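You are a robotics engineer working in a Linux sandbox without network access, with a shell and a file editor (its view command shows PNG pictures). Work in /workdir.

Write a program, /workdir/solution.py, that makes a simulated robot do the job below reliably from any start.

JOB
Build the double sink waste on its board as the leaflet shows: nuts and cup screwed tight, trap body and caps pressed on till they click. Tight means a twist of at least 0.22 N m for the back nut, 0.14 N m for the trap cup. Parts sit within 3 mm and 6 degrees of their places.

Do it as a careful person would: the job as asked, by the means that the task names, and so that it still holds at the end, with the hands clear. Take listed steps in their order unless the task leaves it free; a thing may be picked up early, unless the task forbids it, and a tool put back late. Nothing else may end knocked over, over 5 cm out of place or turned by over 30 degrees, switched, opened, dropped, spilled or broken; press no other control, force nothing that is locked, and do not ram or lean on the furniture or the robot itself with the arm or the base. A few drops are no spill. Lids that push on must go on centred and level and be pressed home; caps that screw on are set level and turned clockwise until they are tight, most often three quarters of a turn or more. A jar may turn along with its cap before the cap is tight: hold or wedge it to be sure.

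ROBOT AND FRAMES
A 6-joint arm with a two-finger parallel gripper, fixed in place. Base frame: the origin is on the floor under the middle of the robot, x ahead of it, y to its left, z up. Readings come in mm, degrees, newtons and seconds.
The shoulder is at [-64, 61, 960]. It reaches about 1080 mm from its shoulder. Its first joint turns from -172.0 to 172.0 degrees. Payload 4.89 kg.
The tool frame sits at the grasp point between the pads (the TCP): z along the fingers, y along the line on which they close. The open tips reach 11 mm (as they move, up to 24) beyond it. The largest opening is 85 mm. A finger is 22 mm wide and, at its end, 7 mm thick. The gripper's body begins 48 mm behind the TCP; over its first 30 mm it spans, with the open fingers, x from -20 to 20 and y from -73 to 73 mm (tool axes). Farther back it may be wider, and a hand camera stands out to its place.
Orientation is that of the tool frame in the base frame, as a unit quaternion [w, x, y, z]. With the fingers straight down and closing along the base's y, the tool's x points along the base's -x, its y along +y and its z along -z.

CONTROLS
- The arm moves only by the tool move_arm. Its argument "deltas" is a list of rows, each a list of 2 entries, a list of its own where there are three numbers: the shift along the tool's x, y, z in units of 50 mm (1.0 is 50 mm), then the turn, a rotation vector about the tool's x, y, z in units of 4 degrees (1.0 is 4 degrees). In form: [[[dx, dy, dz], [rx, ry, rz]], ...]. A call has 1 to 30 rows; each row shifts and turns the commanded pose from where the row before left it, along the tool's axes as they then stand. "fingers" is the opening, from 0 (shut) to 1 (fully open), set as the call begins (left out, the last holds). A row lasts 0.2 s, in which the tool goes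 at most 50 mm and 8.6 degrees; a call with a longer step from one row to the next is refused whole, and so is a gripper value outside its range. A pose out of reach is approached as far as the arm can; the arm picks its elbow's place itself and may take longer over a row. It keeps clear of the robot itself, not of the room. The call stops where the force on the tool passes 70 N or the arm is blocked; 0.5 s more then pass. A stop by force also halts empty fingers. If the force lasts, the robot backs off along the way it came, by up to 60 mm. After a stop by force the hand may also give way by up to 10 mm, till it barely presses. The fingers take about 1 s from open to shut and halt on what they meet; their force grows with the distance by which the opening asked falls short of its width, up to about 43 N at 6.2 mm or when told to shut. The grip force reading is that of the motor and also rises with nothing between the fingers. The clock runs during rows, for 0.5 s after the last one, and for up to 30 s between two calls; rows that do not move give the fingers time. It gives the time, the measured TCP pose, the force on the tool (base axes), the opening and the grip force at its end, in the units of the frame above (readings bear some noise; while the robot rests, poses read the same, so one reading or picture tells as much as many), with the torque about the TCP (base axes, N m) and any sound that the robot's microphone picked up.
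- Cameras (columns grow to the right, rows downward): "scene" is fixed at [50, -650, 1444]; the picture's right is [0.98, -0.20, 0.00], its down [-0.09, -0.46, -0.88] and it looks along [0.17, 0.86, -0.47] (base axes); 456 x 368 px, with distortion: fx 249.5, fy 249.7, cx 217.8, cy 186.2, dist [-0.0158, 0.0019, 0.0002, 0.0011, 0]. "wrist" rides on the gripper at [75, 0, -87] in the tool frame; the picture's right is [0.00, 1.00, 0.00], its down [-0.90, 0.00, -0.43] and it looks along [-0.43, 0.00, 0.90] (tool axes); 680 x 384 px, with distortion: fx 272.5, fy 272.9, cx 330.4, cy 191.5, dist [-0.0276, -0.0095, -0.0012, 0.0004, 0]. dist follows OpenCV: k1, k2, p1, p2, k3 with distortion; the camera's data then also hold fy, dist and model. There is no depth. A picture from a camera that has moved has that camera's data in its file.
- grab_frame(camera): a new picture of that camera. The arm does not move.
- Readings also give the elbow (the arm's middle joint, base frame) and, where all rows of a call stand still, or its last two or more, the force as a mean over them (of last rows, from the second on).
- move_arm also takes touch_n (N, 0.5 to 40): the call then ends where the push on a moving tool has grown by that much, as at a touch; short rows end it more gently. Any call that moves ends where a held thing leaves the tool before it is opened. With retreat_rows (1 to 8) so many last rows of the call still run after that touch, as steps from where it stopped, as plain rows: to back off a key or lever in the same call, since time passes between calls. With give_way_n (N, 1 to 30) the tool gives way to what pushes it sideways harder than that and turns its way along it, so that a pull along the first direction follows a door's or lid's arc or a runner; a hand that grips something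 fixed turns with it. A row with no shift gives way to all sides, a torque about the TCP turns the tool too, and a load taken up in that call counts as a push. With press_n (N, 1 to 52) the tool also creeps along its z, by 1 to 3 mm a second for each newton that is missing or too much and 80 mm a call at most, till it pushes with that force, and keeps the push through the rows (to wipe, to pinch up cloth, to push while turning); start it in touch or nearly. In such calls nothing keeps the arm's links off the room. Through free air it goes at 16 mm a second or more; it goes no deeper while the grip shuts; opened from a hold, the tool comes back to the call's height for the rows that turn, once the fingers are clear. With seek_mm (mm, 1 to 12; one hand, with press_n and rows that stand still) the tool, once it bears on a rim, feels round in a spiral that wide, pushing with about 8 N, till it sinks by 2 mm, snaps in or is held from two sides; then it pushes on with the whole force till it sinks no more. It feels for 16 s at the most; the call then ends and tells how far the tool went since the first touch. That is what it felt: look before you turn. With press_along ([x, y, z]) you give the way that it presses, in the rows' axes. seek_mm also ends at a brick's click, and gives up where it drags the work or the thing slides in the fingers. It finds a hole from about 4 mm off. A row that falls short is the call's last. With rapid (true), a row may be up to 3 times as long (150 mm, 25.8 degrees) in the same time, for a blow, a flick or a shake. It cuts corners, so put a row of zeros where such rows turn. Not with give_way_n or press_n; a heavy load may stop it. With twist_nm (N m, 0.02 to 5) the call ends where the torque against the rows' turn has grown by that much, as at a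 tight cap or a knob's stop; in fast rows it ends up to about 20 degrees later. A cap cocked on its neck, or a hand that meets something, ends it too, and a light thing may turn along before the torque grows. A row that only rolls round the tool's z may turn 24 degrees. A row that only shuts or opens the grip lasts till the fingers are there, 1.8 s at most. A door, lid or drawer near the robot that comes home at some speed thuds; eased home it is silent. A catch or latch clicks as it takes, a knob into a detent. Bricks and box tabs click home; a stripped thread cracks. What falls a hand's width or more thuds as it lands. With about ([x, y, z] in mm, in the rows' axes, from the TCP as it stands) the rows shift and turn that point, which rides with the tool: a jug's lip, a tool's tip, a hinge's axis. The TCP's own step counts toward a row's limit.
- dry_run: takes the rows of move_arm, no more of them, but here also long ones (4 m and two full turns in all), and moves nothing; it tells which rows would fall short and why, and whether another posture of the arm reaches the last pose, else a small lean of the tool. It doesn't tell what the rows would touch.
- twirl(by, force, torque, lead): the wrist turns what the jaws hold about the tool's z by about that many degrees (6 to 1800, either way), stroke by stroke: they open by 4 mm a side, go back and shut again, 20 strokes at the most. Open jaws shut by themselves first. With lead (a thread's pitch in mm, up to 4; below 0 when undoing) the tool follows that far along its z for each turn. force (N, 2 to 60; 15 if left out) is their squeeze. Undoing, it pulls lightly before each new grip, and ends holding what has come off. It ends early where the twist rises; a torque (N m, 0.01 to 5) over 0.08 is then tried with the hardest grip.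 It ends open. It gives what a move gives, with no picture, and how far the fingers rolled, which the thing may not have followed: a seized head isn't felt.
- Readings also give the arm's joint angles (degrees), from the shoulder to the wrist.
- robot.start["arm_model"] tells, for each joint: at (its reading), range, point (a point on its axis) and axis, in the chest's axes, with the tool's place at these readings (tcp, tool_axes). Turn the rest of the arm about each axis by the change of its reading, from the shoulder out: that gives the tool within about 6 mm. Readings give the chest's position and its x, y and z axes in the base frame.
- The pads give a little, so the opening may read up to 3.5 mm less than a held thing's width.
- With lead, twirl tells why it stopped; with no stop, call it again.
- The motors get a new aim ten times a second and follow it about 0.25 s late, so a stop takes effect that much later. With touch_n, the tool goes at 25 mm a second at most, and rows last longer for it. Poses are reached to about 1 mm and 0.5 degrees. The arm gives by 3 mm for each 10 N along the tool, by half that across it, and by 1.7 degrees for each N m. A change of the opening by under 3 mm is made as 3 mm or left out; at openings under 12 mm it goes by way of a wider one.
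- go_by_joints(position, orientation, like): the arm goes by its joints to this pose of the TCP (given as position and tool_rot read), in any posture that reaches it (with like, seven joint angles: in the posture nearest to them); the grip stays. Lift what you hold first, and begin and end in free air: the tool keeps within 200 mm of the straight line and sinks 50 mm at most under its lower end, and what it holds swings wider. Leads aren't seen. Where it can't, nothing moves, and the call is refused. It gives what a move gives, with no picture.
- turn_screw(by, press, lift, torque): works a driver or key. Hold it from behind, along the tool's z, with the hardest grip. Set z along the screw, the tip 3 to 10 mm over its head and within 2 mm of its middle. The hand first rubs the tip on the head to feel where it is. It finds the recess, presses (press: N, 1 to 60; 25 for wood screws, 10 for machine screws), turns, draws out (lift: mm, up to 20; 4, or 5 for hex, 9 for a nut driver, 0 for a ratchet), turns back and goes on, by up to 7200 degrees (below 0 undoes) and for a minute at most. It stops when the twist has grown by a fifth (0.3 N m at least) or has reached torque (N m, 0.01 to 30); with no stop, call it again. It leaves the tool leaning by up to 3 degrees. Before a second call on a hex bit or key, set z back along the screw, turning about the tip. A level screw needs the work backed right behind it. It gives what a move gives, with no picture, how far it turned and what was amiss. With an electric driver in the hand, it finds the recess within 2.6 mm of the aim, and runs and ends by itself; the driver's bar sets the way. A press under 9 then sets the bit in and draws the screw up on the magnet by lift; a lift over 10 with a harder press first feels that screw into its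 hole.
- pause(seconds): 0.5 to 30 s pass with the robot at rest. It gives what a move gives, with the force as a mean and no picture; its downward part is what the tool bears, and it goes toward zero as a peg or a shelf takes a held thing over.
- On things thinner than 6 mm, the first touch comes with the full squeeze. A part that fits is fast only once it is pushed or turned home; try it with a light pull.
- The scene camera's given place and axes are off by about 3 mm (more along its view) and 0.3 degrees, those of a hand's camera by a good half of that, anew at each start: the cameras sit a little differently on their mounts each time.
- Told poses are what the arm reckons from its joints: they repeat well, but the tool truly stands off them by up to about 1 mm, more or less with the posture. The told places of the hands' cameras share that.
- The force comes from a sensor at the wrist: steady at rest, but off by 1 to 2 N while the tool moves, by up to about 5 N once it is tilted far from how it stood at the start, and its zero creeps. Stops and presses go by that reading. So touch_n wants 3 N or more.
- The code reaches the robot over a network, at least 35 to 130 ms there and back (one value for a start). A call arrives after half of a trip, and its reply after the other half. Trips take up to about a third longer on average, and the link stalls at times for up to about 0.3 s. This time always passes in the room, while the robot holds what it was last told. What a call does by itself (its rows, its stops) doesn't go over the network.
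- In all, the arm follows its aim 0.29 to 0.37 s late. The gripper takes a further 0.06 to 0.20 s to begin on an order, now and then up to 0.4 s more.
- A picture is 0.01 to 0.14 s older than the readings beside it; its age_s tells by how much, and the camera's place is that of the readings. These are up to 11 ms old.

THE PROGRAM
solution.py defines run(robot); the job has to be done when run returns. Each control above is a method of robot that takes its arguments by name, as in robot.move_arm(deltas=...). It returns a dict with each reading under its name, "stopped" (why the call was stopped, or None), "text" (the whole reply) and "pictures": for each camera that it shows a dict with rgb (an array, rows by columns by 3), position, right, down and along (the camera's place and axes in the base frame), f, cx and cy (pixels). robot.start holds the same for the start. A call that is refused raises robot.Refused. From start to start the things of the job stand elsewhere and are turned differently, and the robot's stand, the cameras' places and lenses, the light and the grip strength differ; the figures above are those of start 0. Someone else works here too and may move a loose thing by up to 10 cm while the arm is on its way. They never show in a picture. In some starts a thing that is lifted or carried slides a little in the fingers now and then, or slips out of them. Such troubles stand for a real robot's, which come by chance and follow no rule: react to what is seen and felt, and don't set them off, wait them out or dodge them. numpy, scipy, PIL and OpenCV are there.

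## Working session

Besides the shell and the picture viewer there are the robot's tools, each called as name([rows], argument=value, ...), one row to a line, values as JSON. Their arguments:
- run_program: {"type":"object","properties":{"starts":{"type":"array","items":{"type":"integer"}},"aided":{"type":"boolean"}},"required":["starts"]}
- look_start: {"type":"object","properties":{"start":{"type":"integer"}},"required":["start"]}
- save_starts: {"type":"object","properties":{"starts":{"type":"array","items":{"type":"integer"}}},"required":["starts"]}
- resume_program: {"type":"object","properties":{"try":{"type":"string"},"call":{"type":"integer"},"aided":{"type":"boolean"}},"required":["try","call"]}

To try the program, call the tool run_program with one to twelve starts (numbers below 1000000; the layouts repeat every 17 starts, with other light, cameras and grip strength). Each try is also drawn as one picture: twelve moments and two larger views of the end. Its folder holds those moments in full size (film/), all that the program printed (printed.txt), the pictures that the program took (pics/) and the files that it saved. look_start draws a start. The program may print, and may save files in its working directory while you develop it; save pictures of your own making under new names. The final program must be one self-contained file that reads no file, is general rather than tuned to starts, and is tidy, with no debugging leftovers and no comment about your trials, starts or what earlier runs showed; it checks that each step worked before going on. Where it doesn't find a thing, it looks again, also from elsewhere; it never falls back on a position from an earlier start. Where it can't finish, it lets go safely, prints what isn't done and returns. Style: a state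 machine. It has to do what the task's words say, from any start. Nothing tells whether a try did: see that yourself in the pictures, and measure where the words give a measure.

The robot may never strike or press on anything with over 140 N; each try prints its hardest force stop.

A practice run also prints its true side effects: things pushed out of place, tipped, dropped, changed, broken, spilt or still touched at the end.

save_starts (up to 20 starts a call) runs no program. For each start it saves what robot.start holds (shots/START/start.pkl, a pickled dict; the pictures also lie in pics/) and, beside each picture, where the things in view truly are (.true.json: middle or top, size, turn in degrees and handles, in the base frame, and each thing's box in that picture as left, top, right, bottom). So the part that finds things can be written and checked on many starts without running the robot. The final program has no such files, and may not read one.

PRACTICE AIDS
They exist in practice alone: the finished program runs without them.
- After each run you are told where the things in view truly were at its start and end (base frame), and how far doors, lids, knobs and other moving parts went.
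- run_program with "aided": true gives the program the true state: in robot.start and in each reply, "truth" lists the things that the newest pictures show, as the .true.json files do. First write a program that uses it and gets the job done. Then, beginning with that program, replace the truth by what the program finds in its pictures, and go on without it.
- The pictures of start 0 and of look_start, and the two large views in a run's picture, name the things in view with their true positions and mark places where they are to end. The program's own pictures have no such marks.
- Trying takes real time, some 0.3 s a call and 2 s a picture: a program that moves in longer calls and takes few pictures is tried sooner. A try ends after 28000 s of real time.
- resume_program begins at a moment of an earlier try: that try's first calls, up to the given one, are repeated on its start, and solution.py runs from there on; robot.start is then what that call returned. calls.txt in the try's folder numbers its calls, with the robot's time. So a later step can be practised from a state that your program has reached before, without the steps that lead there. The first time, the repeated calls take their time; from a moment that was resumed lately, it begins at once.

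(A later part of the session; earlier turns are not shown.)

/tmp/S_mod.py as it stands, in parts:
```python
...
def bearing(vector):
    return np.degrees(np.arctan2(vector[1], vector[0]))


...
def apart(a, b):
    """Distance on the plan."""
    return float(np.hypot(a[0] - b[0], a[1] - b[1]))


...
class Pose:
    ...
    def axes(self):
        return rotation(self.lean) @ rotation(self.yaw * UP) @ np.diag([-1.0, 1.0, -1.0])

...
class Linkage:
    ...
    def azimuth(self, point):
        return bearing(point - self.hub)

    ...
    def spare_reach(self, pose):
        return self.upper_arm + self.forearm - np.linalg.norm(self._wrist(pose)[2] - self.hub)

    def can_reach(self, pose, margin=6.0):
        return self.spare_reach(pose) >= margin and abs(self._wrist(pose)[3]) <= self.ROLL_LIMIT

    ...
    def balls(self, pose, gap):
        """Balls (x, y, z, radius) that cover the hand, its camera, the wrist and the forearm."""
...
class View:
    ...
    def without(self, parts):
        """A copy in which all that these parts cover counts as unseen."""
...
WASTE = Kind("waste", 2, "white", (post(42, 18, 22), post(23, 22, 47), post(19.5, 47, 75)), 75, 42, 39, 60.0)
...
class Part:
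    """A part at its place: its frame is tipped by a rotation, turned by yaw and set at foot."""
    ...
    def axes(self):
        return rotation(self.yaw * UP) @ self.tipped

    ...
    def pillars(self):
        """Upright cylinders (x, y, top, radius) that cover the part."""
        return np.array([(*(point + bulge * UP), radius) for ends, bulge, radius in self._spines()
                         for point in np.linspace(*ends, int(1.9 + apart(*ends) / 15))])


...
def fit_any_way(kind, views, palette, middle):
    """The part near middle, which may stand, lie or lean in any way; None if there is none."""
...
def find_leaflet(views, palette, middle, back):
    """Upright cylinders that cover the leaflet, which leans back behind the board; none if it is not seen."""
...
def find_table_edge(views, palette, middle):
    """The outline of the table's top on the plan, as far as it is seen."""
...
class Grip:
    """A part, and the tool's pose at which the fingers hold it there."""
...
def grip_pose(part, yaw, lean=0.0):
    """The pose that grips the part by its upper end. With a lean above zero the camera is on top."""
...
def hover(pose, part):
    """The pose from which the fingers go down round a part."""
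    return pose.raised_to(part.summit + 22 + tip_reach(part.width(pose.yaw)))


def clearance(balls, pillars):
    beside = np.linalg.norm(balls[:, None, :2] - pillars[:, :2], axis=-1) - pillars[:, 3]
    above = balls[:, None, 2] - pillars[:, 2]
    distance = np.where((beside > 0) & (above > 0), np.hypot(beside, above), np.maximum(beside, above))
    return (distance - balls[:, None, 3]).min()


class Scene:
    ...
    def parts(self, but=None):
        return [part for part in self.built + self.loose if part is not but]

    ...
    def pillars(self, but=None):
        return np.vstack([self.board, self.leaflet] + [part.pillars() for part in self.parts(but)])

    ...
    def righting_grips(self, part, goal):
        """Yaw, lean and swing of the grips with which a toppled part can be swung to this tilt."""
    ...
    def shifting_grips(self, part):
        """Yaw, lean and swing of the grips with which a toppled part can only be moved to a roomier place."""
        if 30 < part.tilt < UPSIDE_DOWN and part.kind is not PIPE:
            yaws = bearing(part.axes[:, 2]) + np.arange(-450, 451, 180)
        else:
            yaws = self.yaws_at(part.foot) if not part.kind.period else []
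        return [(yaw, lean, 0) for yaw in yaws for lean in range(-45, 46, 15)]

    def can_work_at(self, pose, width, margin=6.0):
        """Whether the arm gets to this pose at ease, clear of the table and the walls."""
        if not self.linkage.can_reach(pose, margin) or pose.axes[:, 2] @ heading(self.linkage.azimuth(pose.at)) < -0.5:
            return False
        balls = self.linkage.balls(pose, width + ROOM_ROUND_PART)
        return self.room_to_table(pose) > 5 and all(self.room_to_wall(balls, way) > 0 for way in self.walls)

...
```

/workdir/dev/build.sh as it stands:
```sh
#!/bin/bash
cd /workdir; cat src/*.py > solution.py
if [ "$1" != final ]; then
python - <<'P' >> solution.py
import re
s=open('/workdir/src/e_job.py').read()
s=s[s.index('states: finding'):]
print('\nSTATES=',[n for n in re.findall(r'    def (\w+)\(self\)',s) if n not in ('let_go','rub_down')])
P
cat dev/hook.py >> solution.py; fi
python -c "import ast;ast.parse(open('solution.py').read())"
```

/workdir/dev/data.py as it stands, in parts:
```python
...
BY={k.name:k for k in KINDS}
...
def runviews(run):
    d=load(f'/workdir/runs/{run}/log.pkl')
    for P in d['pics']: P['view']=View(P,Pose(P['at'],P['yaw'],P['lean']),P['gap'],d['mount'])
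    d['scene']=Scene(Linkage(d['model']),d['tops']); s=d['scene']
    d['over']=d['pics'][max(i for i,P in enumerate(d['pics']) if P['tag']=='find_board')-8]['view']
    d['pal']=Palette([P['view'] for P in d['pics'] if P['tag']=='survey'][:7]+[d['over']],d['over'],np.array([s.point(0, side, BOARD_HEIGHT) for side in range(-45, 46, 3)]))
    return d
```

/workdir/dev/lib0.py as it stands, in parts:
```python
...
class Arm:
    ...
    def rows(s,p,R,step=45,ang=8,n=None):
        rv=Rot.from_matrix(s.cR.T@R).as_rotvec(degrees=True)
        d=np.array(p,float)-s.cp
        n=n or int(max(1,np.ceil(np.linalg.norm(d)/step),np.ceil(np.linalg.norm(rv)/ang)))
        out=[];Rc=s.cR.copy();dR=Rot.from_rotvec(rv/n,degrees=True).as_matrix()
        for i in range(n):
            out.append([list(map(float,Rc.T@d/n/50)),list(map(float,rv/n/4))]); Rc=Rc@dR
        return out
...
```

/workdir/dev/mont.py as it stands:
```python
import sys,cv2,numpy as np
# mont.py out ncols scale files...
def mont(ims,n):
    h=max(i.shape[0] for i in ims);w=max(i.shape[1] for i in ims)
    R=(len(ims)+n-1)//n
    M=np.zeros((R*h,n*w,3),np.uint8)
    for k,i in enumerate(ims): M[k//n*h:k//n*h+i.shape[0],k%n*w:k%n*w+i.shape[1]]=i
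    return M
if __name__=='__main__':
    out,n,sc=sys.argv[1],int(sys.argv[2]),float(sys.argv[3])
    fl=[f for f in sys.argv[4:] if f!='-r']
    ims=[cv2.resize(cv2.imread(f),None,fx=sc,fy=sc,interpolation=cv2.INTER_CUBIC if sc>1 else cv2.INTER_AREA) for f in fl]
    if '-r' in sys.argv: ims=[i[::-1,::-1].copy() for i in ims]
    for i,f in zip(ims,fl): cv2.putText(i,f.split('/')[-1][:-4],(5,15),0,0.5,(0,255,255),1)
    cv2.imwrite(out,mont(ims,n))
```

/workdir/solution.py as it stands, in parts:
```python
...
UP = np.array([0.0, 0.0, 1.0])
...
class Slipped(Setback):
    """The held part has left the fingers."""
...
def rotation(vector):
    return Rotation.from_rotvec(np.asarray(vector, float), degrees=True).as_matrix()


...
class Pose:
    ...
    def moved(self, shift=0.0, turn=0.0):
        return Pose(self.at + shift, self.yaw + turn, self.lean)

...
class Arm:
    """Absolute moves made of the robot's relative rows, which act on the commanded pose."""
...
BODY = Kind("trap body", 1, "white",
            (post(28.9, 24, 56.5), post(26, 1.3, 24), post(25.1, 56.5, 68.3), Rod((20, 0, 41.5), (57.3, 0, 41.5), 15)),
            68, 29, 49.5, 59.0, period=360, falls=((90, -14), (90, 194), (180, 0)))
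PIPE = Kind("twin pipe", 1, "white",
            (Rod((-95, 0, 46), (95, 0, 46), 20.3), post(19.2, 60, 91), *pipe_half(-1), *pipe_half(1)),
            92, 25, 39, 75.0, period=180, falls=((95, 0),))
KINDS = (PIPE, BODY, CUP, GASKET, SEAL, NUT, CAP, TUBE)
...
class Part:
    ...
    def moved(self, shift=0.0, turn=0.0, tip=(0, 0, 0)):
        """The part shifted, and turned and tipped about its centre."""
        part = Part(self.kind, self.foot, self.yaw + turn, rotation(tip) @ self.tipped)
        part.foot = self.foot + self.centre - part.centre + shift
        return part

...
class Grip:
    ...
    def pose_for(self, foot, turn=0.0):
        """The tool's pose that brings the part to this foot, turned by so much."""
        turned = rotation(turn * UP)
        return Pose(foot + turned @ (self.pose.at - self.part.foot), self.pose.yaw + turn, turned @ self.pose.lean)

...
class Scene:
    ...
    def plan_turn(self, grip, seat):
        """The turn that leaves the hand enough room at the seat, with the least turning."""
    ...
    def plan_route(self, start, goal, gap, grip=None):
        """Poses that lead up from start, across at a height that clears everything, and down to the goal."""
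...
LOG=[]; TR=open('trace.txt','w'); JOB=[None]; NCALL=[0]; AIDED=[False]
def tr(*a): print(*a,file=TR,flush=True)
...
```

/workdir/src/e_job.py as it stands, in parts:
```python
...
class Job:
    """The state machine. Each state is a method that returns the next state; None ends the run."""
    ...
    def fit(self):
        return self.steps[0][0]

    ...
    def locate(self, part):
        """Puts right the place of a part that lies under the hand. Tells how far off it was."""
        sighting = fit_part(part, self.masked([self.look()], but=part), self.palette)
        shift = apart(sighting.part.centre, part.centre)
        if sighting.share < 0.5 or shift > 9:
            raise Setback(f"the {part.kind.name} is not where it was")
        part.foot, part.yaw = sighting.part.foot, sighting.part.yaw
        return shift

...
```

View /tmp/e.png

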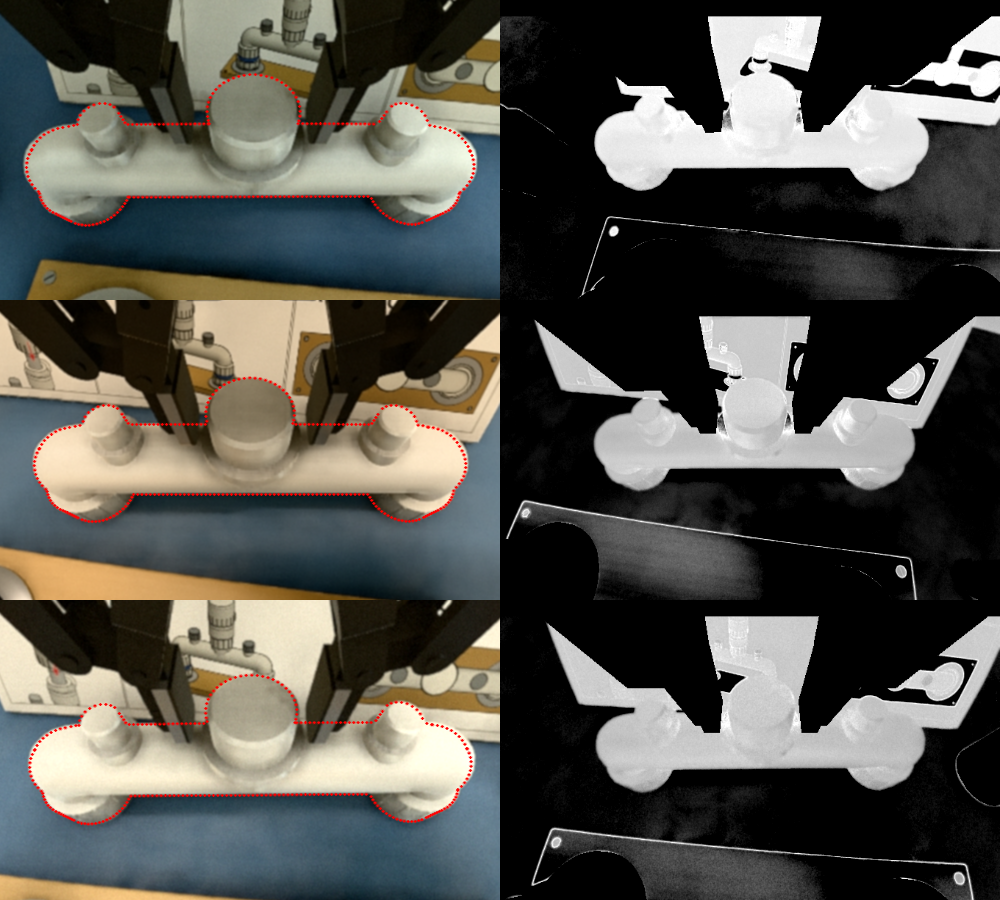

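```bash
cd /workdir; sed -i 's/if sighting.share < 0.5 or shift > 9:/if sighting.share < 0.42 or shift > 9:/' src/e_job.py
cat > dev/e_inject.py <<'E'

ORDER=KINDS
def run(robot):
    J=Job(robot); JOB[0]=J; a=J.arm; AIDED[0]=True; choose0=J.choose; put0=J.put_on; left=[None]; done=set(); rng=[None]; send0=Arm._send; res=[]
    def put_on():
        rng[0]=rng[0] or np.random.default_rng(int(abs(100*sum(p.foot[0] for p in J.scene.loose))))
        left[0]=None
        if len(J.steps) not in done and J.fit.kind in ORDER:
            seat=J.seat; fit=J.fit; home=J.grip.pose_for(seat.foot,J.scene.plan_turn(J.grip,seat))
            route=[a.aim]+J.scene.plan_route(a.aim,home.moved((fit.entry-fit.home+20)*UP),a.gap,J.grip)
            n=sum(max(np.ceil(np.linalg.norm(q.at-p.at)/30-.02),np.ceil(abs(q.yaw-p.yaw)/8-.02)) for p,q in zip(route,route[1:]))
            left[0]=int(rng[0].integers(1,max(2,n))); done.add(len(J.steps))
        return put0()
    def send(self,rows,gap=None,**kw):
        if left[0] is not None and self.holding:
            if len(rows)>=left[0]:
                k=left[0]; left[0]=None; self.holding=False
                if k>1: send0(self,rows[:k-1])
                send0(self,rows[k-1:k+2],gap=self.gap+12); self.aim=self.pose
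                sc=J.scene; tr('DROPPED',J.part.kind.name,'at',((self.pose.at-sc.middle)@rotation(sc.back*UP)).round()); res.append(J.part.kind.name)
                raise Slipped('injected')
            left[0]-=len(rows)
        send0(self,rows,gap,**kw)
    Arm._send=send
    def choose():
        try: return choose0()
        except GiveUp as e:
            print('FAILED',J.fit.kind.name,e); tr('FAILED',J.fit.kind.name)
            if J.fit.kind in (PIPE,BODY): raise
            J.steps.pop(0); J.rounds=J.setbacks=0; return choose
    J.choose=choose; J.put_on=put_on
    import builtins; p0=builtins.print
    globals()['print']=lambda *x,**k: None if 'injected' in str(x[0]) and not k else p0(*x,**k)
    try: J.run()
    except Exception: tr(traceback.format_exc()); print(traceback.format_exc())
    pickle.dump(dict(pics=LOG,mount=J.mount,tops=np.array([w.foot+75*UP for w in J.scene.wastes]),model={k:robot.start[k] for k in('arm_model','chest position')}),open('log.pkl','wb'))
    print('drops',len(res),'vain',[k.name for k in J.vain_searches],'calls',NCALL[0],'time',J.arm._o['time_s'],'cpu',round(_time.process_time()))
E
cat > dev/inject.sh <<'E'
#!/bin/bash
cd /workdir; dev/build.sh; cat dev/e_inject.py >> solution.py
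[ -n "$1" ] && sed -i "s/^ORDER=.*/ORDER=($1,)/" solution.py; true
E
chmod +x dev/inject.sh; dev/inject.sh
```

```text
(no output)
```

run_program(starts=[77,53,55,61], aided=true)

```text
start 77: the program ran to its end; ended at 2711 s after 1259 calls; force stops 0; side effects: waste cap2 on the floor; waste trap on the floor; picture: runs/040_start77/film.png
truly, at the start (base frame, mm): twin pipe middle [587.0, -568.0, 766.0], turned -138.0 degrees; gasket middle [719.0, -189.0, 724.0], turned -47.0 degrees; seal ring middle [443.0, -388.0, 724.0], turned -149.0 degrees; gasket middle [294.0, -503.0, 724.0], turned 144.0 degrees; seal ring middle [238.0, -766.0, 724.0], turned 20.0 degrees; dip tube middle [237.0, -593.0, 743.0], turned -168.0 degrees; back nut middle [771.0, -402.0, 727.0], turned 36.0 degrees; blanking cap middle [388.0, -474.0, 729.0], turned -30.0 degrees; back nut middle [140.0, -718.0, 727.0], turned -28.0 degrees; blanking cap middle [568.0, -245.0, 729.0], turned 48.0 degrees; trap body middle [621.0, -346.0, 754.0], turned -158.0 degrees; trap cup middle [402.0, -740.0, 744.0], turned 135.0 degrees
truly, at the end (base frame, mm): twin pipe middle [502.0, -502.0, 821.0], turned -135.0 degrees; seal ring middle [425.0, -580.0, 771.0], turned -138.0 degrees; gasket middle [424.0, -580.0, 746.0], turned -69.0 degrees; dip tube middle [237.0, -593.0, 743.0], turned -168.0 degrees; back nut middle [580.0, -424.0, 757.0], turned 31.0 degrees; back nut middle [424.0, -580.0, 757.0], turned -29.0 degrees; trap cup middle [402.0, -740.0, 744.0], turned 135.0 degrees; leaflet middle [649.0, -741.0, 853.0], turned -135.0 degrees
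put_on: the part slipped out of the fingers
put_on: the part slipped out of the fingers
pick: the blanking cap is not where it was
FAILED blanking cap there is no blanking cap that the hand can get at
FAILED blanking cap there is no blanking cap that the hand can get at
FAILED trap body there is no trap body that the hand can get at
choose: there is no trap body that the hand can get at
not done: trap body
not done: dip tube
not done: trap cup
drops 9 vain ['blanking cap', 'blanking cap', 'trap body', 'trap body'] calls 1259 time 2710.9 cpu 688

start 53: the program ran to its end; ended at 2881 s after 1552 calls; force stops 1, the hardest at 70 N; side effects: none; picture: runs/040_start53/film.png
truly, at the start (base frame, mm): twin pipe middle [769.0, 387.0, 766.0], turned -85.0 degrees; gasket middle [553.0, 630.0, 724.0], turned -88.0 degrees; seal ring middle [569.0, 547.0, 724.0], turned -173.0 degrees; gasket middle [553.0, -62.0, 724.0], turned -94.0 degrees; seal ring middle [572.0, 93.0, 724.0], turned -67.0 degrees; dip tube middle [786.0, -50.0, 743.0], turned 33.0 degrees; back nut middle [512.0, 464.0, 727.0], turned 163.0 degrees; blanking cap middle [560.0, 312.0, 729.0], turned 20.0 degrees; back nut middle [531.0, 211.0, 727.0], turned -86.0 degrees; blanking cap middle [533.0, 385.0, 729.0], turned -99.0 degrees; trap body middle [754.0, 635.0, 754.0], turned -121.0 degrees; trap cup middle [669.0, -79.0, 744.0], turned -149.0 degrees
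truly, at the end (base frame, mm): twin pipe middle [660.0, 300.0, 820.0], turned -90.0 degrees; gasket middle [667.0, 493.0, 736.0], turned -55.0 degrees; seal ring middle [663.0, 468.0, 740.0], turned 171.0 degrees; dip tube middle [804.0, 333.0, 734.0], turned -152.0 degrees; back nut middle [660.0, 410.0, 757.0], turned 161.0 degrees; blanking cap middle [660.0, 232.0, 855.0], turned 23.0 degrees; back nut middle [660.0, 190.0, 757.0], turned -91.0 degrees; blanking cap middle [661.0, 368.0, 854.0], turned -100.0 degrees; trap body middle [675.0, 301.0, 879.0], turned -90.0 degrees; trap cup middle [660.0, 301.0, 926.0], turned -145.0 degrees; leaflet middle [924.0, 213.0, 853.0], turned -89.0 degrees
pick: the grip on the gasket is 0.0 mm wide
pick: the grip on the gasket is 0.0 mm wide
pick: the grip on the gasket is 0.0 mm wide
pick: the grip on the gasket is 0.0 mm wide
pick: the grip on the gasket is 0.0 mm wide
pick: the grip on the gasket is 0.0 mm wide
FAILED gasket there is no gasket that the hand can get at
pick: the seal ring is not where it was
pick: the fingers met something on their way down to the seal ring
pick: the seal ring has moved
pick: the seal ring has moved
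pick: the seal ring has moved
pick: the seal ring has moved
pick: the fingers met something on their way down to the seal ring
pick: the grip on the seal ring is 0.0 mm wide
FAILED seal ring there is no seal ring that the hand can get at
FAILED dip tube there is no dip tube that the hand can get at
drops 12 vain ['gasket', 'gasket', 'seal ring', 'seal ring'] calls 1552 time 2881.2 cpu 362

start 55: the program ran to its end; ended at 1088 s after 569 calls; force stops 0; side effects: none; picture: runs/040_start55/film.png
truly, at the start (base frame, mm): twin pipe middle [821.0, 256.0, 766.0], turned -90.0 degrees; gasket middle [599.0, 540.0, 724.0], turned -9.0 degrees; seal ring middle [578.0, 245.0, 724.0], turned -29.0 degrees; gasket middle [601.0, 386.0, 724.0], turned 9.0 degrees; seal ring middle [708.0, -73.0, 724.0], turned -69.0 degrees; dip tube middle [800.0, 86.0, 743.0], turned -114.0 degrees; back nut middle [680.0, 606.0, 727.0], turned -90.0 degrees; blanking cap middle [610.0, 148.0, 729.0], turned -60.0 degrees; back nut middle [814.0, -27.0, 727.0], turned -15.0 degrees; blanking cap middle [703.0, 450.0, 729.0], turned -169.0 degrees; trap body middle [786.0, 511.0, 754.0], turned 51.0 degrees; trap cup middle [918.0, -11.0, 744.0], turned 18.0 degrees
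truly, at the end (base frame, mm): twin pipe middle [834.0, 250.0, 745.0], turned -97.0 degrees; seal ring middle [710.0, 140.0, 771.0], turned -27.0 degrees; gasket middle [710.0, 140.0, 746.0], turned 58.0 degrees; dip tube middle [815.0, 55.0, 743.0], turned -116.0 degrees; back nut middle [710.0, 360.0, 757.0], turned -98.0 degrees; blanking cap middle [610.0, 148.0, 729.0], turned -60.0 degrees; back nut middle [710.0, 140.0, 757.0], turned -25.0 degrees; trap body middle [786.0, 511.0, 754.0], turned 51.0 degrees; trap cup middle [918.0, -11.0, 744.0], turned 18.0 degrees; leaflet middle [986.0, 285.0, 853.0], turned -90.0 degrees
put_on: the seal ring does not go on
put_on: the part slipped out of the fingers
FAILED twin pipe there is no twin pipe that the hand can get at
choose: there is no twin pipe that the hand can get at
not done: twin pipe
not done: blanking cap
not done: blanking cap
not done: trap body
not done: dip tube
not done: trap cup
drops 7 vain [] calls 569 time 1088.0 cpu 116

start 61: the program ran to its end; ended at 2657 s after 1242 calls; force stops 0; side effects: none; picture: runs/040_start61/film.png
truly, at the start (base frame, mm): twin pipe middle [835.0, 399.0, 766.0], turned 95.0 degrees; gasket middle [717.0, 782.0, 724.0], turned 92.0 degrees; seal ring middle [560.0, 650.0, 724.0], turned -116.0 degrees; gasket middle [583.0, 545.0, 724.0], turned -131.0 degrees; seal ring middle [717.0, 118.0, 724.0], turned -171.0 degrees; dip tube middle [629.0, 102.0, 743.0], turned 95.0 degrees; back nut middle [721.0, 648.0, 727.0], turned -179.0 degrees; blanking cap middle [574.0, 423.0, 729.0], turned -4.0 degrees; back nut middle [552.0, 57.0, 727.0], turned -95.0 degrees; blanking cap middle [610.0, 335.0, 729.0], turned -14.0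 degrees; trap body middle [869.0, 677.0, 754.0], turned 115.0 degrees; trap cup middle [840.0, 174.0, 744.0], turned -173.0 degrees
truly, at the end (base frame, mm): twin pipe middle [710.0, 400.0, 821.0], turned 90.0 degrees; gasket middle [710.0, 510.0, 746.0], turned -149.0 degrees; back nut middle [710.0, 290.0, 757.0], turned 149.0 degrees; blanking cap middle [710.0, 468.0, 855.0], turned -12.0 degrees; back nut middle [710.0, 510.0, 757.0], turned -117.0 degrees; blanking cap middle [710.0, 332.0, 855.0], turned 96.0 degrees; trap body middle [724.0, 400.0, 880.0], turned -92.0 degrees; trap cup middle [710.0, 400.0, 927.0], turned -179.0 degrees; leaflet middle [985.0, 400.0, 853.0], turned -90.0 degrees
pick: the gasket is not where it was
pick: the grip on the trap body is 56.5 mm wide
pick: the part slipped out of the fingers
set_aside: the part slipped out of the fingers
drops 12 vain [] calls 1242 time 2656.7 cpu 343
```

```bash
cd /workdir; for r in 040_start77 040_start53 040_start55 040_start61; do echo "#### $r"; grep "DROPPED\|ANY\|!!\|FAILED\|== take_off" runs/$r/trace.txt | grep -v injected | sed 's/centre //; s/ yaw [-0-9]*//; s/bottom/b/; s/\.0,/,/g; s/\.0\]/]/g' | uniq | cut -c1-150; done
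```

```text
#### 040_start77
DROPPED gasket at [  9. -87. 122.]
== take_off gasket 
   ANY gasket [ 353.5 -491.3  723.5] b 719.5 tilt 0 dir 0 TRUE ([353, -492, 724], 180, [720, 728])
DROPPED gasket at [-32. 211. 122.]
   ANY gasket [ 687.7 -240.1  723.5] b 719.5 tilt 0 dir 0 TRUE []
DROPPED back nut at [-103. -409.  118.]
   ANY back nut [ 141.5 -717.4  727. ] b 719.5 tilt 0 dir 0 TRUE []
!! Slipped the part slipped out of the fingers
   ANY back nut [ 175.8 -700.9  727. ] b 719.5 tilt 0 dir 0 TRUE []
!! Slipped the part slipped out of the fingers
   ANY back nut [ 175.6 -701.1  727. ] b 719.5 tilt 0 dir 0 TRUE []
DROPPED back nut at [ 68. 196. 119.]
   ANY back nut [ 764.1 -383.4  727. ] b 719.5 tilt 0 dir 0 TRUE []
DROPPED seal ring at [  -0. -110.  118.]
== take_off seal ring 
   ANY seal ring [ 416.9 -491.9  734.7] b 719.5 tilt 26 dir 135 TRUE ([417, -492, 735], 27, [719, 751])
   ANY seal ring [ 412.8 -396.2  723.5] b 719.5 tilt 0 dir 0 TRUE ([412, -397, 724], 0, [720, 728])
DROPPED seal ring at [   1. -175.  118.]
   ANY seal ring [ 314.5 -684.2  723.5] b 719.5 tilt 0 dir 0 TRUE ([314, -685, 724], 0, [720, 728])
DROPPED twin pipe at [ -0.  -0. 194.]
== take_off twin pipe 
   ANY twin pipe [ 597.  -575.4  744.9] b 719.5 tilt 90 dir -45 TRUE ([597, -576, 745], 90, [720, 770])
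   ANY twin pipe [ 808.2 -292.   744.6] b 719.5 tilt 91 dir 39 TRUE ([808, -293, 745], 90, [720, 770])
   ANY twin pipe [ 808.  -276.8  744.6] b 719.5 tilt 91 dir 40 TRUE ([808, -278, 745], 90, [720, 770])
   ANY twin pipe [ 862.  -231.   765.5] b 719.5 tilt 0 dir 0 TRUE ([862, -232, 766], 0, [720, 812])
DROPPED blanking cap at [-135.  229.  188.]
   ANY None TRUE ([389, -465, 729], 0, [720, 738])
   ANY blanking cap [ 388.9 -464.9  728.5] b 719.5 tilt 0 dir 0 TRUE ([389, -465, 729], 0, [720, 738])
   ANY None TRUE ([389, -465, 729], 0, [720, 738])
!! Setback the blanking cap is not where it was
!! GiveUp there is no blanking cap that the hand can get at
FAILED blanking cap
!! GiveUp there is no blanking cap that the hand can get at
FAILED blanking cap
DROPPED trap body at [-22. 116. 248.]
!! GiveUp there is no trap body that the hand can get at
FAILED trap body
#### 040_start53
DROPPED gasket at [ -31. -161.  121.]
== take_off gasket 
   ANY gasket [604.8  98.2 728.7] b 719.7 tilt 10 dir -8 TRUE ([605, 98, 729], 10, [719, 739])
!! Setback the grip on the gasket is 0.0 mm wide
   ANY gasket [604.8  98.3 728.7] b 719.7 tilt 10 dir -6 TRUE ([605, 98, 729], 10, [719, 739])
!! Setback the grip on the gasket is 0.0 mm wide
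   ANY gasket [604.3 100.8 728.7] b 719.7 tilt 10 dir -7 TRUE ([604, 101, 729], 10, [719, 738])
!! Setback the grip on the gasket is 0.0 mm wide
   ANY gasket [601.7  97.9 728.7] b 719.7 tilt 10 dir -8 TRUE ([602, 98, 729], 10, [719, 739])
!! Setback the grip on the gasket is 0.0 mm wide
   ANY gasket [600.2 103.  728.8] b 719.7 tilt 10 dir -3 TRUE ([600, 103, 729], 10, [720, 738])
!! Setback the grip on the gasket is 0.0 mm wide
   ANY gasket [599.6 102.4 728.7] b 719.7 tilt 10 dir 0 TRUE ([600, 102, 729], 10, [720, 738])
!! Setback the grip on the gasket is 0.0 mm wide
   ANY gasket [599.6 102.1 728.8] b 719.7 tilt 10 dir -1 TRUE ([600, 102, 729], 10, [720, 738])
   ANY gasket [656.1  58.8 723.7] b 719.7 tilt 0 dir 0 TRUE ([656, 59, 724], 0, [720, 728])
DROPPED gasket at [-79. 248. 123.]
!! GiveUp there is no gasket that the hand can get at
FAILED gasket
DROPPED back nut at [  -1. -110.  119.]
== take_off back nut 
   ANY back nut [589.2 201.5 736.4] b 719.7 tilt 23 dir 180 TRUE ([589, 201, 738], 23, [718, 758])
   ANY back nut [524.9 195.8 727.2] b 719.7 tilt 0 dir 0 TRUE ([525, 196, 727], 0, [720, 735])
DROPPED back nut at [-148.  163.  118.]
   ANY back nut [511.3 463.6 727.2] b 719.7 tilt 0 dir 0 TRUE ([512, 464, 727], 0, [720, 735])
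!! Setback the seal ring is not where it was
   ANY seal ring [565.5 102.8 723.7] b 719.7 tilt 0 dir 0 TRUE ([566, 103, 724], 0, [720, 728])
DROPPED seal ring at [ -95. -197.  118.]
   ANY seal ring [565.9 104.1 723.7] b 719.7 tilt 0 dir 0 TRUE ([566, 104, 724], 0, [720, 728])
!! Setback the fingers met something on their way down to the seal ring
   ANY seal ring [568.5 549.5 723.7] b 719.7 tilt 0 dir 0 TRUE ([569, 549, 724], 0, [720, 728])
!! Setback the seal ring has moved
   ANY seal ring [573.7 550.1 723.7] b 719.7 tilt 0 dir 0 TRUE ([574, 550, 724], 0, [720, 728])
!! Setback the seal ring has moved
   ANY seal ring [577.8 551.  723.7] b 719.7 tilt 0 dir 0 TRUE ([578, 551, 724], 0, [720, 728])
!! Setback the seal ring has moved
   ANY seal ring [582.1 551.8 723.7] b 719.7 tilt 0 dir 0 TRUE ([582, 552, 724], 0, [720, 728])
!! Setback the seal ring has moved
   ANY seal ring [586.3 553.2 723.7] b 719.7 tilt 0 dir 0 TRUE ([587, 553, 724], 0, [720, 728])
!! Setback the fingers met something on their way down to the seal ring
   ANY seal ring [589.6 554.3 723.7] b 719.7 tilt 0 dir 0 TRUE ([590, 554, 724], 0, [720, 728])
DROPPED seal ring at [  1. 110. 118.]
== take_off seal ring 
   ANY seal ring [628.1 475.7 736.1] b 719.7 tilt 30 dir 88 TRUE ([628, 475, 736], 31, [720, 753])
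!! Setback the grip on the seal ring is 0.0 mm wide
   ANY None TRUE ([663, 468, 740], 43, [717, 764])
!! GiveUp there is no seal ring that the hand can get at
FAILED seal ring
DROPPED twin pipe at [109.  88. 192.]
   ANY twin pipe [771.5 379.  765.7] b 719.7 tilt 0 dir 0 TRUE ([772, 379, 766], 0, [720, 812])
DROPPED blanking cap at [-101.   12.  188.]
   ANY blanking cap [557.8 311.6 728.7] b 719.7 tilt 0 dir 0 TRUE ([558, 312, 729], 0, [720, 738])
DROPPED blanking cap at [-127.   86.  188.]
   ANY blanking cap [531.7 385.4 728.7] b 719.7 tilt 0 dir 0 TRUE ([532, 386, 729], 0, [720, 738])
DROPPED trap body at [ 20. 190. 248.]
   ANY trap body [634.3 685.7 754.1] b 719.7 tilt 180 dir -65 TRUE ([633, 700, 754], 180, [720, 788])
   ANY trap body [599.4 628.5 749.2] b 719.7 tilt 90 dir -58 TRUE ([588, 620, 745], 90, [706, 784])
   ANY trap body [629.9 584.6 753.7] b 719.7 tilt 0 dir 0 TRUE ([620, 574, 754], 0, [720, 788])
DROPPED dip tube at [  9. -27. 270.]
== take_off dip tube 
   ANY dip tube [804.1 333.2 734.1] b 719.7 tilt 89 dir -62 TRUE ([804, 333, 734], 90, [717, 751])
!! GiveUp there is no dip tube that the hand can get at
FAILED dip tube
DROPPED trap cup at [  1. -29. 284.]
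== take_off trap cup 
   ANY None TRUE ([707, 17, 744], 0, [720, 769])
   ANY trap cup [707.1  16.6 744.2] b 719.7 tilt 0 dir 0 TRUE ([707, 17, 744], 0, [720, 769])
#### 040_start55
DROPPED gasket at [-49.  -8. 123.]
   ANY gasket [570.9 331.7 723.6] b 719.6 tilt 0 dir 0 TRUE ([571, 332, 724], 180, [720, 728])
DROPPED gasket at [-60. 195. 122.]
   ANY gasket [612.8 489.  723.6] b 719.6 tilt 0 dir 0 TRUE ([613, 489, 724], 0, [720, 728])
DROPPED back nut at [ 105. -276.  118.]
   ANY back nut [814.9 -26.1 727.1] b 719.6 tilt 0 dir 0 TRUE ([815, -26, 727], 0, [720, 735])
DROPPED back nut at [-10. 192. 118.]
   ANY back nut [686.9 523.1 727.1] b 719.6 tilt 0 dir 0 TRUE ([687, 523, 727], 0, [720, 735])
DROPPED seal ring at [-22. -93. 119.]
== take_off seal ring 
   ANY seal ring [625.3 208.7 723.6] b 719.6 tilt 0 dir 0 TRUE ([625, 209, 724], 0, [720, 728])
DROPPED seal ring at [ -0.  53. 119.]
== take_off seal ring 
   ANY seal ring [712.2 247.4 741.6] b 737.6 tilt 0 dir 0 TRUE ([712, 247, 742], 0, [738, 746])
!! Setback the seal ring does not go on
!! Slipped the part slipped out of the fingers
== take_off seal ring 
   ANY seal ring [621.4 286.6 723.6] b 719.6 tilt 0 dir 0 TRUE ([621, 286, 724], 0, [720, 728])
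DROPPED twin pipe at [ 27.   1. 193.]
== take_off twin pipe 
   ANY twin pipe [834.4 250.1 744.9] b 719.6 tilt 90 dir -8 TRUE ([834, 250, 745], 90, [720, 770])
!! GiveUp there is no twin pipe that the hand can get at
FAILED twin pipe
#### 040_start61
!! Setback the gasket is not where it was
   ANY gasket [692.2 850.2 724.3] b 720.3 tilt 0 dir 0 TRUE ([693, 849, 724], 0, [720, 728])
DROPPED gasket at [ -5. -86. 122.]
== take_off gasket 
   ANY gasket [649.4 207.7 724.3] b 720.3 tilt 0 dir 0 TRUE ([649, 206, 724], 180, [720, 728])
DROPPED gasket at [-43. 134. 122.]
== take_off gasket 
   ANY gasket [549.4 623.3 729.2] b 720.3 tilt 10 dir -104 TRUE ([550, 622, 729], 170, [718, 740])
   ANY gasket [559.5 552.6 724.3] b 720.3 tilt 0 dir 0 TRUE ([560, 551, 724], 180, [720, 728])
DROPPED back nut at [   0. -109.  118.]
== take_off back nut 
   ANY back nut [680.7  77.7 727.8] b 720.3 tilt 0 dir 0 TRUE ([681, 77, 727], 180, [720, 735])
DROPPED back nut at [ -8.  -6. 119.]
   ANY back nut [664.  403.  745.8] b 738.3 tilt 0 dir 0 TRUE ([664, 402, 745], 0, [738, 753])
DROPPED seal ring at [   1. -110.  117.]
== take_off seal ring 
   ANY seal ring [713.5 207.8 724.3] b 720.3 tilt 0 dir 0 TRUE ([713, 206, 724], 0, [720, 728])
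DROPPED seal ring at [-19. 129. 118.]
== take_off seal ring 
   ANY seal ring [580.1 613.  724.3] b 720.3 tilt 0 dir 0 TRUE ([580, 611, 724], 0, [720, 728])
DROPPED twin pipe at [124.  -0. 192.]
   ANY twin pipe [837.2 371.6 766.3] b 720.3 tilt 0 dir 0 TRUE ([838, 370, 766], 0, [720, 812])
DROPPED blanking cap at [  1. -67. 188.]
== take_off blanking cap 
   ANY blanking cap [603.1 291.4 729.3] b 720.3 tilt 0 dir 0 TRUE ([604, 290, 729], 0, [720, 738])
DROPPED blanking cap at [-54.  50. 187.]
== take_off blanking cap 
   ANY blanking cap [574.8 425.3 729.3] b 720.3 tilt 0 dir 0 TRUE ([575, 424, 729], 0, [720, 738])
DROPPED trap body at [ 30. -40. 247.]
== take_off trap body 
   ANY trap body [803.1 466.7 749.2] b 720.3 tilt 90 dir -145 TRUE ([794, 477, 750], 90, [718, 782])
!! Setback the grip on the trap body is 56.5 mm wide
   ANY trap body [803.1 467.  749.2] b 720.3 tilt 90 dir -146 TRUE ([795, 477, 750], 90, [718, 782])
   ANY trap body [630.9 668.8 749.3] b 720.3 tilt 90 dir 143 TRUE ([640, 679, 745], 90, [706, 784])
!! Slipped the part slipped out of the fingers
   ANY trap body [628.3 654.6 749.3] b 720.3 tilt 90 dir 98 TRUE ([643, 656, 745], 90, [706, 784])
!! Slipped the part slipped out of the fingers
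   ANY trap body [627.2 662.6 749.3] b 720.3 tilt 89 dir 94 TRUE ([642, 663, 745], 90, [706, 784])
   ANY trap body [601.2 654.1 749.2] b 720.3 tilt 90 dir 124 TRUE ([613, 661, 745], 90, [706, 784])
   ANY trap body [573.1 701.9 754.3] b 720.3 tilt 0 dir 0 TRUE ([587, 706, 754], 0, [720, 788])
DROPPED dip tube at [ -60. -217.  269.]
   ANY None TRUE ([602, -40, 734], 90, [716, 753])
   ANY dip tube [602.2 -39.  734.6] b 720.3 tilt 90 dir -100 TRUE ([602, -40, 734], 90, [716, 753])
   ANY dip tube [588.8 -48.8 743.3] b 720.3 tilt 0 dir 0 TRUE ([589, -50, 743], 180, [720, 766])
DROPPED trap cup at [  72. -125.  284.]
   ANY trap cup [854.  150.5 749.5] b 720.3 tilt 90 dir -66 TRUE ([855, 148, 749], 90, [711, 787])
   ANY trap cup [858.5 117.2 744.8] b 720.3 tilt 0 dir 0 TRUE ([859, 116, 744], 0, [720, 769])
```

```bash
cd /workdir; f=runs/040_start53/trace.txt; n=$(grep -n "grip on the gasket" $f | head -1 | cut -d: -f1); sed -n "$((n-9)),${n}p" $f | cut -c1-200; n=$(grep -n "grip on the seal" $f | head -1 | cut -d: -f1); sed -n "$((n-9)),${n}p" $f | cut -c1-200; echo; n=$(grep -n "DROPPED gasket at \[-79" $f | cut -d: -f1); sed -n "$n,+130p" $f | grep "PIC\|cand" | cut -c1-200 | head -12; echo; f=runs/040_start55/trace.txt; n=$(grep -n "does not go on" $f | head -1 | cut -d: -f1); sed -n "$((n-26)),$((n+8))p" $f | cut -c1-230
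```

```text
   plan [-84.   0.   0.]
== pick gasket gasket centre [604.8  98.2 728.7] bottom 719.7 tilt 10 dir -8 yaw 0
   plan [-84.   0.   0.]
 108  211.8 n29 [631.2, 100.8, 831.7] y-84.0 l0.1 F [-0.2 -0.2 -0.2] Mz 0.01 g 20.8 {'gap': 21.0}  
 109  214.3 n5  [631.1, 100.2, 783.8] y-83.8 l0.1 F [ 0.1  0.6 -0.1] Mz 0.0 g 20.8 {'touch_n': 10}  
 110  215.1 n1  [631.3, 100.3, 773.4] y-83.8 l0.1 F [0.3 0.  0. ] Mz 0.0 g 20.8   
 111  216.8 n5  [631.7, 101.7, 753.1] y-83.8 l0.1 F [ 0.  -0.1  0.2] Mz 0.0 g 20.8 {'touch_n': np.float64(6.0)}  
   lower slack [0.26, 0.27, 0.62] err [0.08, 1.06, 0.08] False
 112  218.2 n2  [631.7, 101.7, 753.2] y-83.8 l0.1 F [-0.1 -0.2  0.3] Mz 0.0 g 0.0 {'gap': 0}  
!! Setback the grip on the gasket is 0.0 mm wide
   plan [ 88.  15. -30.]
== pick seal ring seal ring centre [628.1 475.7 736.1] bottom 719.7 tilt 30 dir 88 yaw 0
   plan [ 88.  15. -30.]
 957 1751.0 n14 [628.2, 484.5, 831.7] y88.5 l15.0 F [-1.   0.9 -1. ] Mz 0.07 g 64.4 {'gap': 64.5}  
 958 1753.0 n4  [628.1, 484.5, 795.5] y88.7 l15.0 F [-0.7  0.7 -0.6] Mz 0.05 g 64.4 {'touch_n': 10}  
 959 1753.9 n1  [628.2, 484.1, 784.9] y88.7 l15.0 F [-0.7  0.8 -0.6] Mz 0.06 g 64.4   
 960 1755.9 n7  [628.4, 484.5, 756.2] y88.0 l15.0 F [-0.7  1.2 -0.2] Mz 0.07 g 64.4 {'touch_n': np.float64(7.5)}  
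   lower slack [0.14, 0.1, 0.51] err [0.02, 0.27, 0.54] False
 961 1757.8 n2  [628.9, 487.5, 764.7] y88.3 l14.8 F [-0.9  2.8  7.2] Mz 0.03 g 0.0 {'gap': 0} row 2: the force on the tool passed its limit at 70 N (the readings are from after the stop) {'stops so fa
!! Setback the grip on the seal ring is 0.0 mm wide

 352 PIC 103 
 354 PIC 104 
 356 PIC 105 
 360 PIC 106 
 362 PIC 107 
 364 PIC 108 
 366 PIC 109 
 368 PIC 110 
 370 PIC 111 
 372 PIC 112 
 375 PIC 113 
 377 PIC 114 

== pick seal ring seal ring centre [712.2 247.4 741.6] bottom 737.6 tilt 0 dir 0 yaw 0
 426  816.0 n1  [764.9, 227.6, 835.5] y159.6 l0.2 F [-1.  -0.5  0.3] Mz 0.02 g 85.3   
 427  820.3 n18 [712.5, 247.1, 835.5] y19.3 l0.3 F [-0.8 -0.2  0.7] Mz 0.02 g 65.2 {'gap': 64.5}  
 428  822.9 n5  [712.2, 247.5, 788.4] y19.5 l0.3 F [-1.2 -0.6  0.9] Mz 0.02 g 65.2 {'touch_n': 10}  
 429 PIC 99 [710.0, 140.0, 771.0] z[767.0, 775.0] tilt 0 yaw -27.0 | [712.0, 247.0, 742.0] z[738.0, 746.0] tilt 0 yaw -71.0
   fit seal ring [712.4 247.8 737.6] yaw 0.0 share 1.00
   -> locate 0.43 [712.4 247.8 737.6]
 430  824.0 n1  [712.4, 247.5, 779.4] y19.5 l0.2 F [-0.8 -0.6  0.5] Mz 0.02 g 65.2   
 431  825.9 n5  [712.4, 247.6, 760.3] y20.0 l0.2 F [-0.9 -0.4  0.9] Mz 0.03 g 65.2 {'touch_n': np.float64(6.0)}  
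   lower slack [-0.03, 0.22, -0.59] err [0.04, -0.17, -0.36] False
 432 PIC 100 [710.0, 140.0, 771.0] z[767.0, 775.0] tilt 0 yaw -27.0 | [712.0, 247.0, 742.0] z[738.0, 746.0] tilt 0 yaw -71.0
   fit seal ring [712.7 247.7 737.6] yaw 0.0 share 1.00
   -> locate 0.33 [712.7 247.7 737.6]
 433  828.2 n2  [712.4, 247.6, 760.4] y20.0 l0.2 F [-0.8 -0.4  1.1] Mz 0.03 g 51.1 {'gap': 0}  
 434  829.3 n2  [712.4, 247.9, 785.3] y20.0 l0.3 F [-1.2 -0.8  0.3] Mz 0.01 g 51.1   
== put_on seal ring 
 435  830.4 n2  [712.2, 248.1, 837.0] y20.0 l0.2 F [-0.8 -0.4  0.3] Mz 0.01 g 51.1   
 436  831.9 n4  [709.4, 359.9, 837.7] y20.0 l0.2 F [-1.1 -1.2  0.7] Mz 0.02 g 50.8   
 437  833.2 n3  [709.7, 359.7, 827.1] y19.9 l0.3 F [-0.8 -0.3  0.7] Mz 0.02 g 50.8   
 438 PIC 101 [710.0, 140.0, 771.0] z[767.0, 775.0] tilt 0 yaw -27.0 | [710.0, 359.0, 806.0] z[802.0, 810.0] tilt 0 yaw -70.0
   INHAND seal ring tool xyz [ 0.3 -0.7  2.3] tilt 0 yaw 
 439  837.0 n15 [710.2, 360.7, 792.3] y20.0 l0.3 F [-1.  -0.9  1.3] Mz 0.03 g 50.8 {'touch_n': 5} row 15: TOUCH 
   lower slack [0.24, 0.27, 0.24] err [0.2, 0.66, 6.9] True
 440  842.4 n3  [709.6, 359.6, 792.2] y20.0 l0.7 F [-1.7 -1.4  8.3] Mz 0.01 g 50.8 {'press_n': 8, 'seek_mm': 5} row 3: it sank and bears again, or is held from two sides {'the tool went since the first touch': [-0.6, -1.0, 0.0]}
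 441  849.1 n3  [709.5, 360.5, 792.2] y20.0 l0.7 F [-0.5  0.6  8.2] Mz 0.01 g 50.8 {'press_n': 8, 'seek_mm': 5} row 3: it sank and bears again, or is held from two sides {'the tool went since the first touch': [0.0, 1.1, 0.0]}
 442  850.4 n3  [710.0, 361.3, 834.9] y20.0 l0.7 F [-1.3 -0.5  0. ] Mz 0.0 g 50.8   
!! Setback the seal ring does not go on
== recover seal ring 
== set_aside seal ring 
 443  852.4 n6  [590.2, 250.0, 834.8] y22.0 l0.2 F [-0.9 -0.4  0.6] Mz 0.01 g 50.8   
 444  853.3 n1  [590.2, 250.0, 833.8] y22.1 l0.2 F [-0.9  0.   0.5] Mz 0.02 g 50.8 {'touch_n': 10}  
 445 PIC 102 [710.0, 140.0, 771.0] z[767.0, 775.0] tilt 0 yaw -27.0 | [590.0, 250.0, 813.0] z[808.0, 817.0] tilt 1 yaw -68.0
   INHAND seal ring tool xyz [0.5 0.1 2. ] tilt 1 yaw 
 446  857.3 n16 [590.0, 250.8, 757.7] y22.6 l0.2 F [-0.9 -0.6  1. ] Mz 0.03 g 50.8 {'touch_n': np.float64(6.0)}  
   lower slack [-0.19, 0.03, 0.48] err [0.04, 0.77, 0.3] False
```

```bash
cd /workdir; export OMP_NUM_THREADS=1 OPENBLAS_NUM_THREADS=1
cat >> dev/data.py <<'E'
BY['waste']=WASTE
def scene_of(d,parts):
    sc=d['scene']
    if sc.edge is None:
        V=[P['view'] for P in d['pics'] if P['tag']=='survey'][:7]+[d['over']]
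        sc.leaflet=find_leaflet(V,d['pal'],sc.middle,sc.back); sc.edge=find_table_edge(V,d['pal'],sc.middle)
    ps=[Part(BY[n],f,y,t) for n,f,y,t in parts]
    onb=lambda p: p.kind is WASTE or (p.foot[2]>sc.table+20 and p.upright)
    sc.built=[p for p in ps if onb(p)]; sc.loose=[p for p in ps if not onb(p)]
    return sc
def inspections(d):
    for i,P in enumerate(d['pics']):
        if 'inspect' in P: yield i,P['inspect']
E
cat > /tmp/t24.py <<'E'
import sys; sys.path.insert(0,'/workdir/dev')
from data import *
for run,name in (('040_start53','dip tube'),('040_start55','twin pipe'),('038_start60','dip tube')):
    d=runviews(run); i,(n,mid,parts,t)=[x for x in inspections(d) if x[1][0]==name][-1]
    sc=scene_of(d,parts); V=[P['view'].without(sc.parts()) for P in d['pics'][i-5:i+1]]
    p=fit_any_way(BY[n],V,d['pal'],mid); K=sc.linkage
    print(run,n,'rel',((p.centre-sc.middle)@rotation(sc.back*UP)).round(),'dist',apart(p.centre,K.hub),'az',K.azimuth(p.centre),'dir',bearing(p.axes[:,2]), 'leaf', ((sc.leaflet[:,:3]-sc.middle)@rotation(sc.back*UP)).min(0))
    G=set(sc.righting_grips(p,90)+sc.shifting_grips(p))
    if p.kind is PIPE: G|={(bearing(p.axes[:,2])+k,l,0) for k in(-180,0,180) for l in range(-45,46,15)}
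    for yaw,lean,swing in sorted(G):
        if lean%15: continue
        g=Grip(p,grip_pose(p,yaw,lean))
        if not K.can_reach(g.pose,-500): continue
        B=K.balls(g.pose,g.width+13.5)
        print('  %4.0f %3.0f reach %4.0f %4.0f work %d leaf %4.0f board %4.0f parts %4.0f'%(yaw,lean,K.spare_reach(g.pose),K.spare_reach(hover(g.pose,p)),sc.can_work_at(g.pose,g.width),clearance(B,sc.leaflet),clearance(B,sc.board),min(clearance(B,q.pillars()) for q in sc.parts())))
E
python /tmp/t24.py
```

```text
040_start53 dip tube rel [145.  33.  14.] dist 815.129690200147 az 24.12258667008403 dir -62.23186367049101 leaf [ 175.94 -294.98   17.  ]
  -152 -15 reach   41   37 work 1 leaf  -27 board   66 parts   57
  -152   0 reach  112  109 work 1 leaf  -21 board   65 parts   23
  -152  15 reach  177  176 work 1 leaf   -2 board   58 parts  -14
  -152  30 reach  229  231 work 1 leaf   -2 board   47 parts  -49
  -152  45 reach  259  267 work 1 leaf   -0 board   35 parts  -46
   -62   0 reach  111  107 work 1 leaf  -12 board   65 parts   16
   -62  15 reach  101   98 work 1 leaf  -17 board   69 parts   18
   -62  30 reach   87   84 work 1 leaf  -26 board   71 parts   24
   -62  45 reach   66   64 work 1 leaf  -38 board   72 parts   47
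    28 -45 reach  259  267 work 1 leaf   -0 board    5 parts  -46
    28 -30 reach  229  231 work 1 leaf   -2 board   39 parts  -49
    28 -15 reach  177  176 work 1 leaf   -2 board   58 parts  -20
    28   0 reach  112  109 work 1 leaf   -3 board   65 parts  -14
    28  15 reach   41   37 work 1 leaf   -5 board   66 parts   16
    28  30 reach  -32  -35 work 0 leaf  -38 board   66 parts   51
    28  45 reach -100 -103 work 0 leaf  -61 board   68 parts   54
   118 -45 reach   66   64 work 1 leaf  -38 board   72 parts   54
   118 -30 reach   87   84 work 1 leaf  -27 board   71 parts   48
   118 -15 reach  101   98 work 1 leaf  -26 board   69 parts   32
   118   0 reach  111  107 work 1 leaf  -18 board   65 parts   16
040_start55 twin pipe rel [124.   0.  25.] dist 813.6485182507821 az 17.896057016228458 dir -7.56625950872185 leaf [ 175.99 -167.01   17.  ]
    -8 -45 reach  214  221 work 1 leaf    4 board   15 parts   14
    -8 -30 reach  186  187 work 1 leaf    4 board   50 parts   34
    -8 -15 reach  138  135 work 1 leaf    1 board   80 parts   63
    -8   0 reach   76   71 work 1 leaf   -1 board   96 parts   95
    -8   0 reach   76   71 work 1 leaf   -1 board   96 parts   95
    -8  15 reach    9    3 work 1 leaf   -9 board   97 parts  114
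    -8  15 reach    9    3 work 1 leaf   -9 board   97 parts  114
    -8  30 reach  -59  -65 work 0 leaf  -57 board   98 parts  119
    -8  30 reach  -59  -65 work 0 leaf  -57 board   98 parts  119
    -8  45 reach -124 -128 work 0 leaf  -55 board   99 parts  123
    -8  45 reach -124 -128 work 0 leaf  -55 board   99 parts  123
    -8  60 reach -182 -184 work 0 leaf  -48 board   99 parts  126
   172 -30 reach  -59  -65 work 0 leaf  -57 board   98 parts  119
   172 -30 reach  -59  -65 work 0 leaf  -57 board   98 parts  119
   172 -15 reach    9    3 work 1 leaf  -25 board   97 parts  114
   172 -15 reach    9    3 work 1 leaf  -25 board   97 parts  114
   172   0 reach   76   71 work 1 leaf  -25 board   96 parts  107
   172   0 reach   76   71 work 1 leaf  -25 board   96 parts  107
   172  15 reach  138  135 work 1 leaf    1 board   90 parts   98
   172  30 reach  186  187 work 1 leaf    4 board   76 parts   61
   172  45 reach  214  221 work 1 leaf    4 board   54 parts   15
038_start60 dip tube rel [ -68. -142.   14.] dist 626.891802504755 az -62.19680155564814 dir 47.07044181030482 leaf [ 174.45 -270.62   17.  ]
  -223 -45 reach  101   98 work 0 leaf   75 board   -0 parts  -25
  -223 -30 reach  167  162 work 1 leaf  111 board    1 parts   -7
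  -223 -15 reach  235  231 work 1 leaf  143 board    4 parts   13
  -223   0 reach  304  299 work 1 leaf  178 board    5 parts   16
  -223  15 reach  367  364 work 1 leaf  214 board    6 parts   16
  -223  30 reach  417  420 work 1 leaf  229 board    6 parts   17
  -223  45 reach  445  455 work 1 leaf  230 board    8 parts   18
  -133 -45 reach  334  338 work 1 leaf  175 board  -13 parts   -3
  -133 -30 reach  336  336 work 1 leaf  179 board  -13 parts   -2
  -133 -15 reach  328  325 work 1 leaf  182 board  -11 parts   -2
  -133   0 reach  310  305 work 1 leaf  183 board   -9 parts   -2
   -43 -45 reach  445  455 work 1 leaf  230 board    8 parts   18
   -43 -30 reach  417  420 work 1 leaf  229 board    6 parts   17
   -43 -15 reach  367  364 work 1 leaf  228 board    6 parts   16
   -43   0 reach  304  299 work 1 leaf  228 board    5 parts   16
   -43  15 reach  235  231 work 1 leaf  198 board    4 parts   13
   -43  30 reach  167  162 work 1 leaf  141 board    1 parts   -7
   -43  45 reach  101   98 work 0 leaf   75 board   -0 parts  -25
    47   0 reach  310  305 work 1 leaf  183 board   -9 parts   -2
    47  15 reach  328  325 work 1 leaf  182 board  -11 parts   -2
    47  30 reach  336  336 work 1 leaf  179 board  -13 parts   -2
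    47  45 reach  334  338 work 1 leaf  175 board  -13 parts   -3
```

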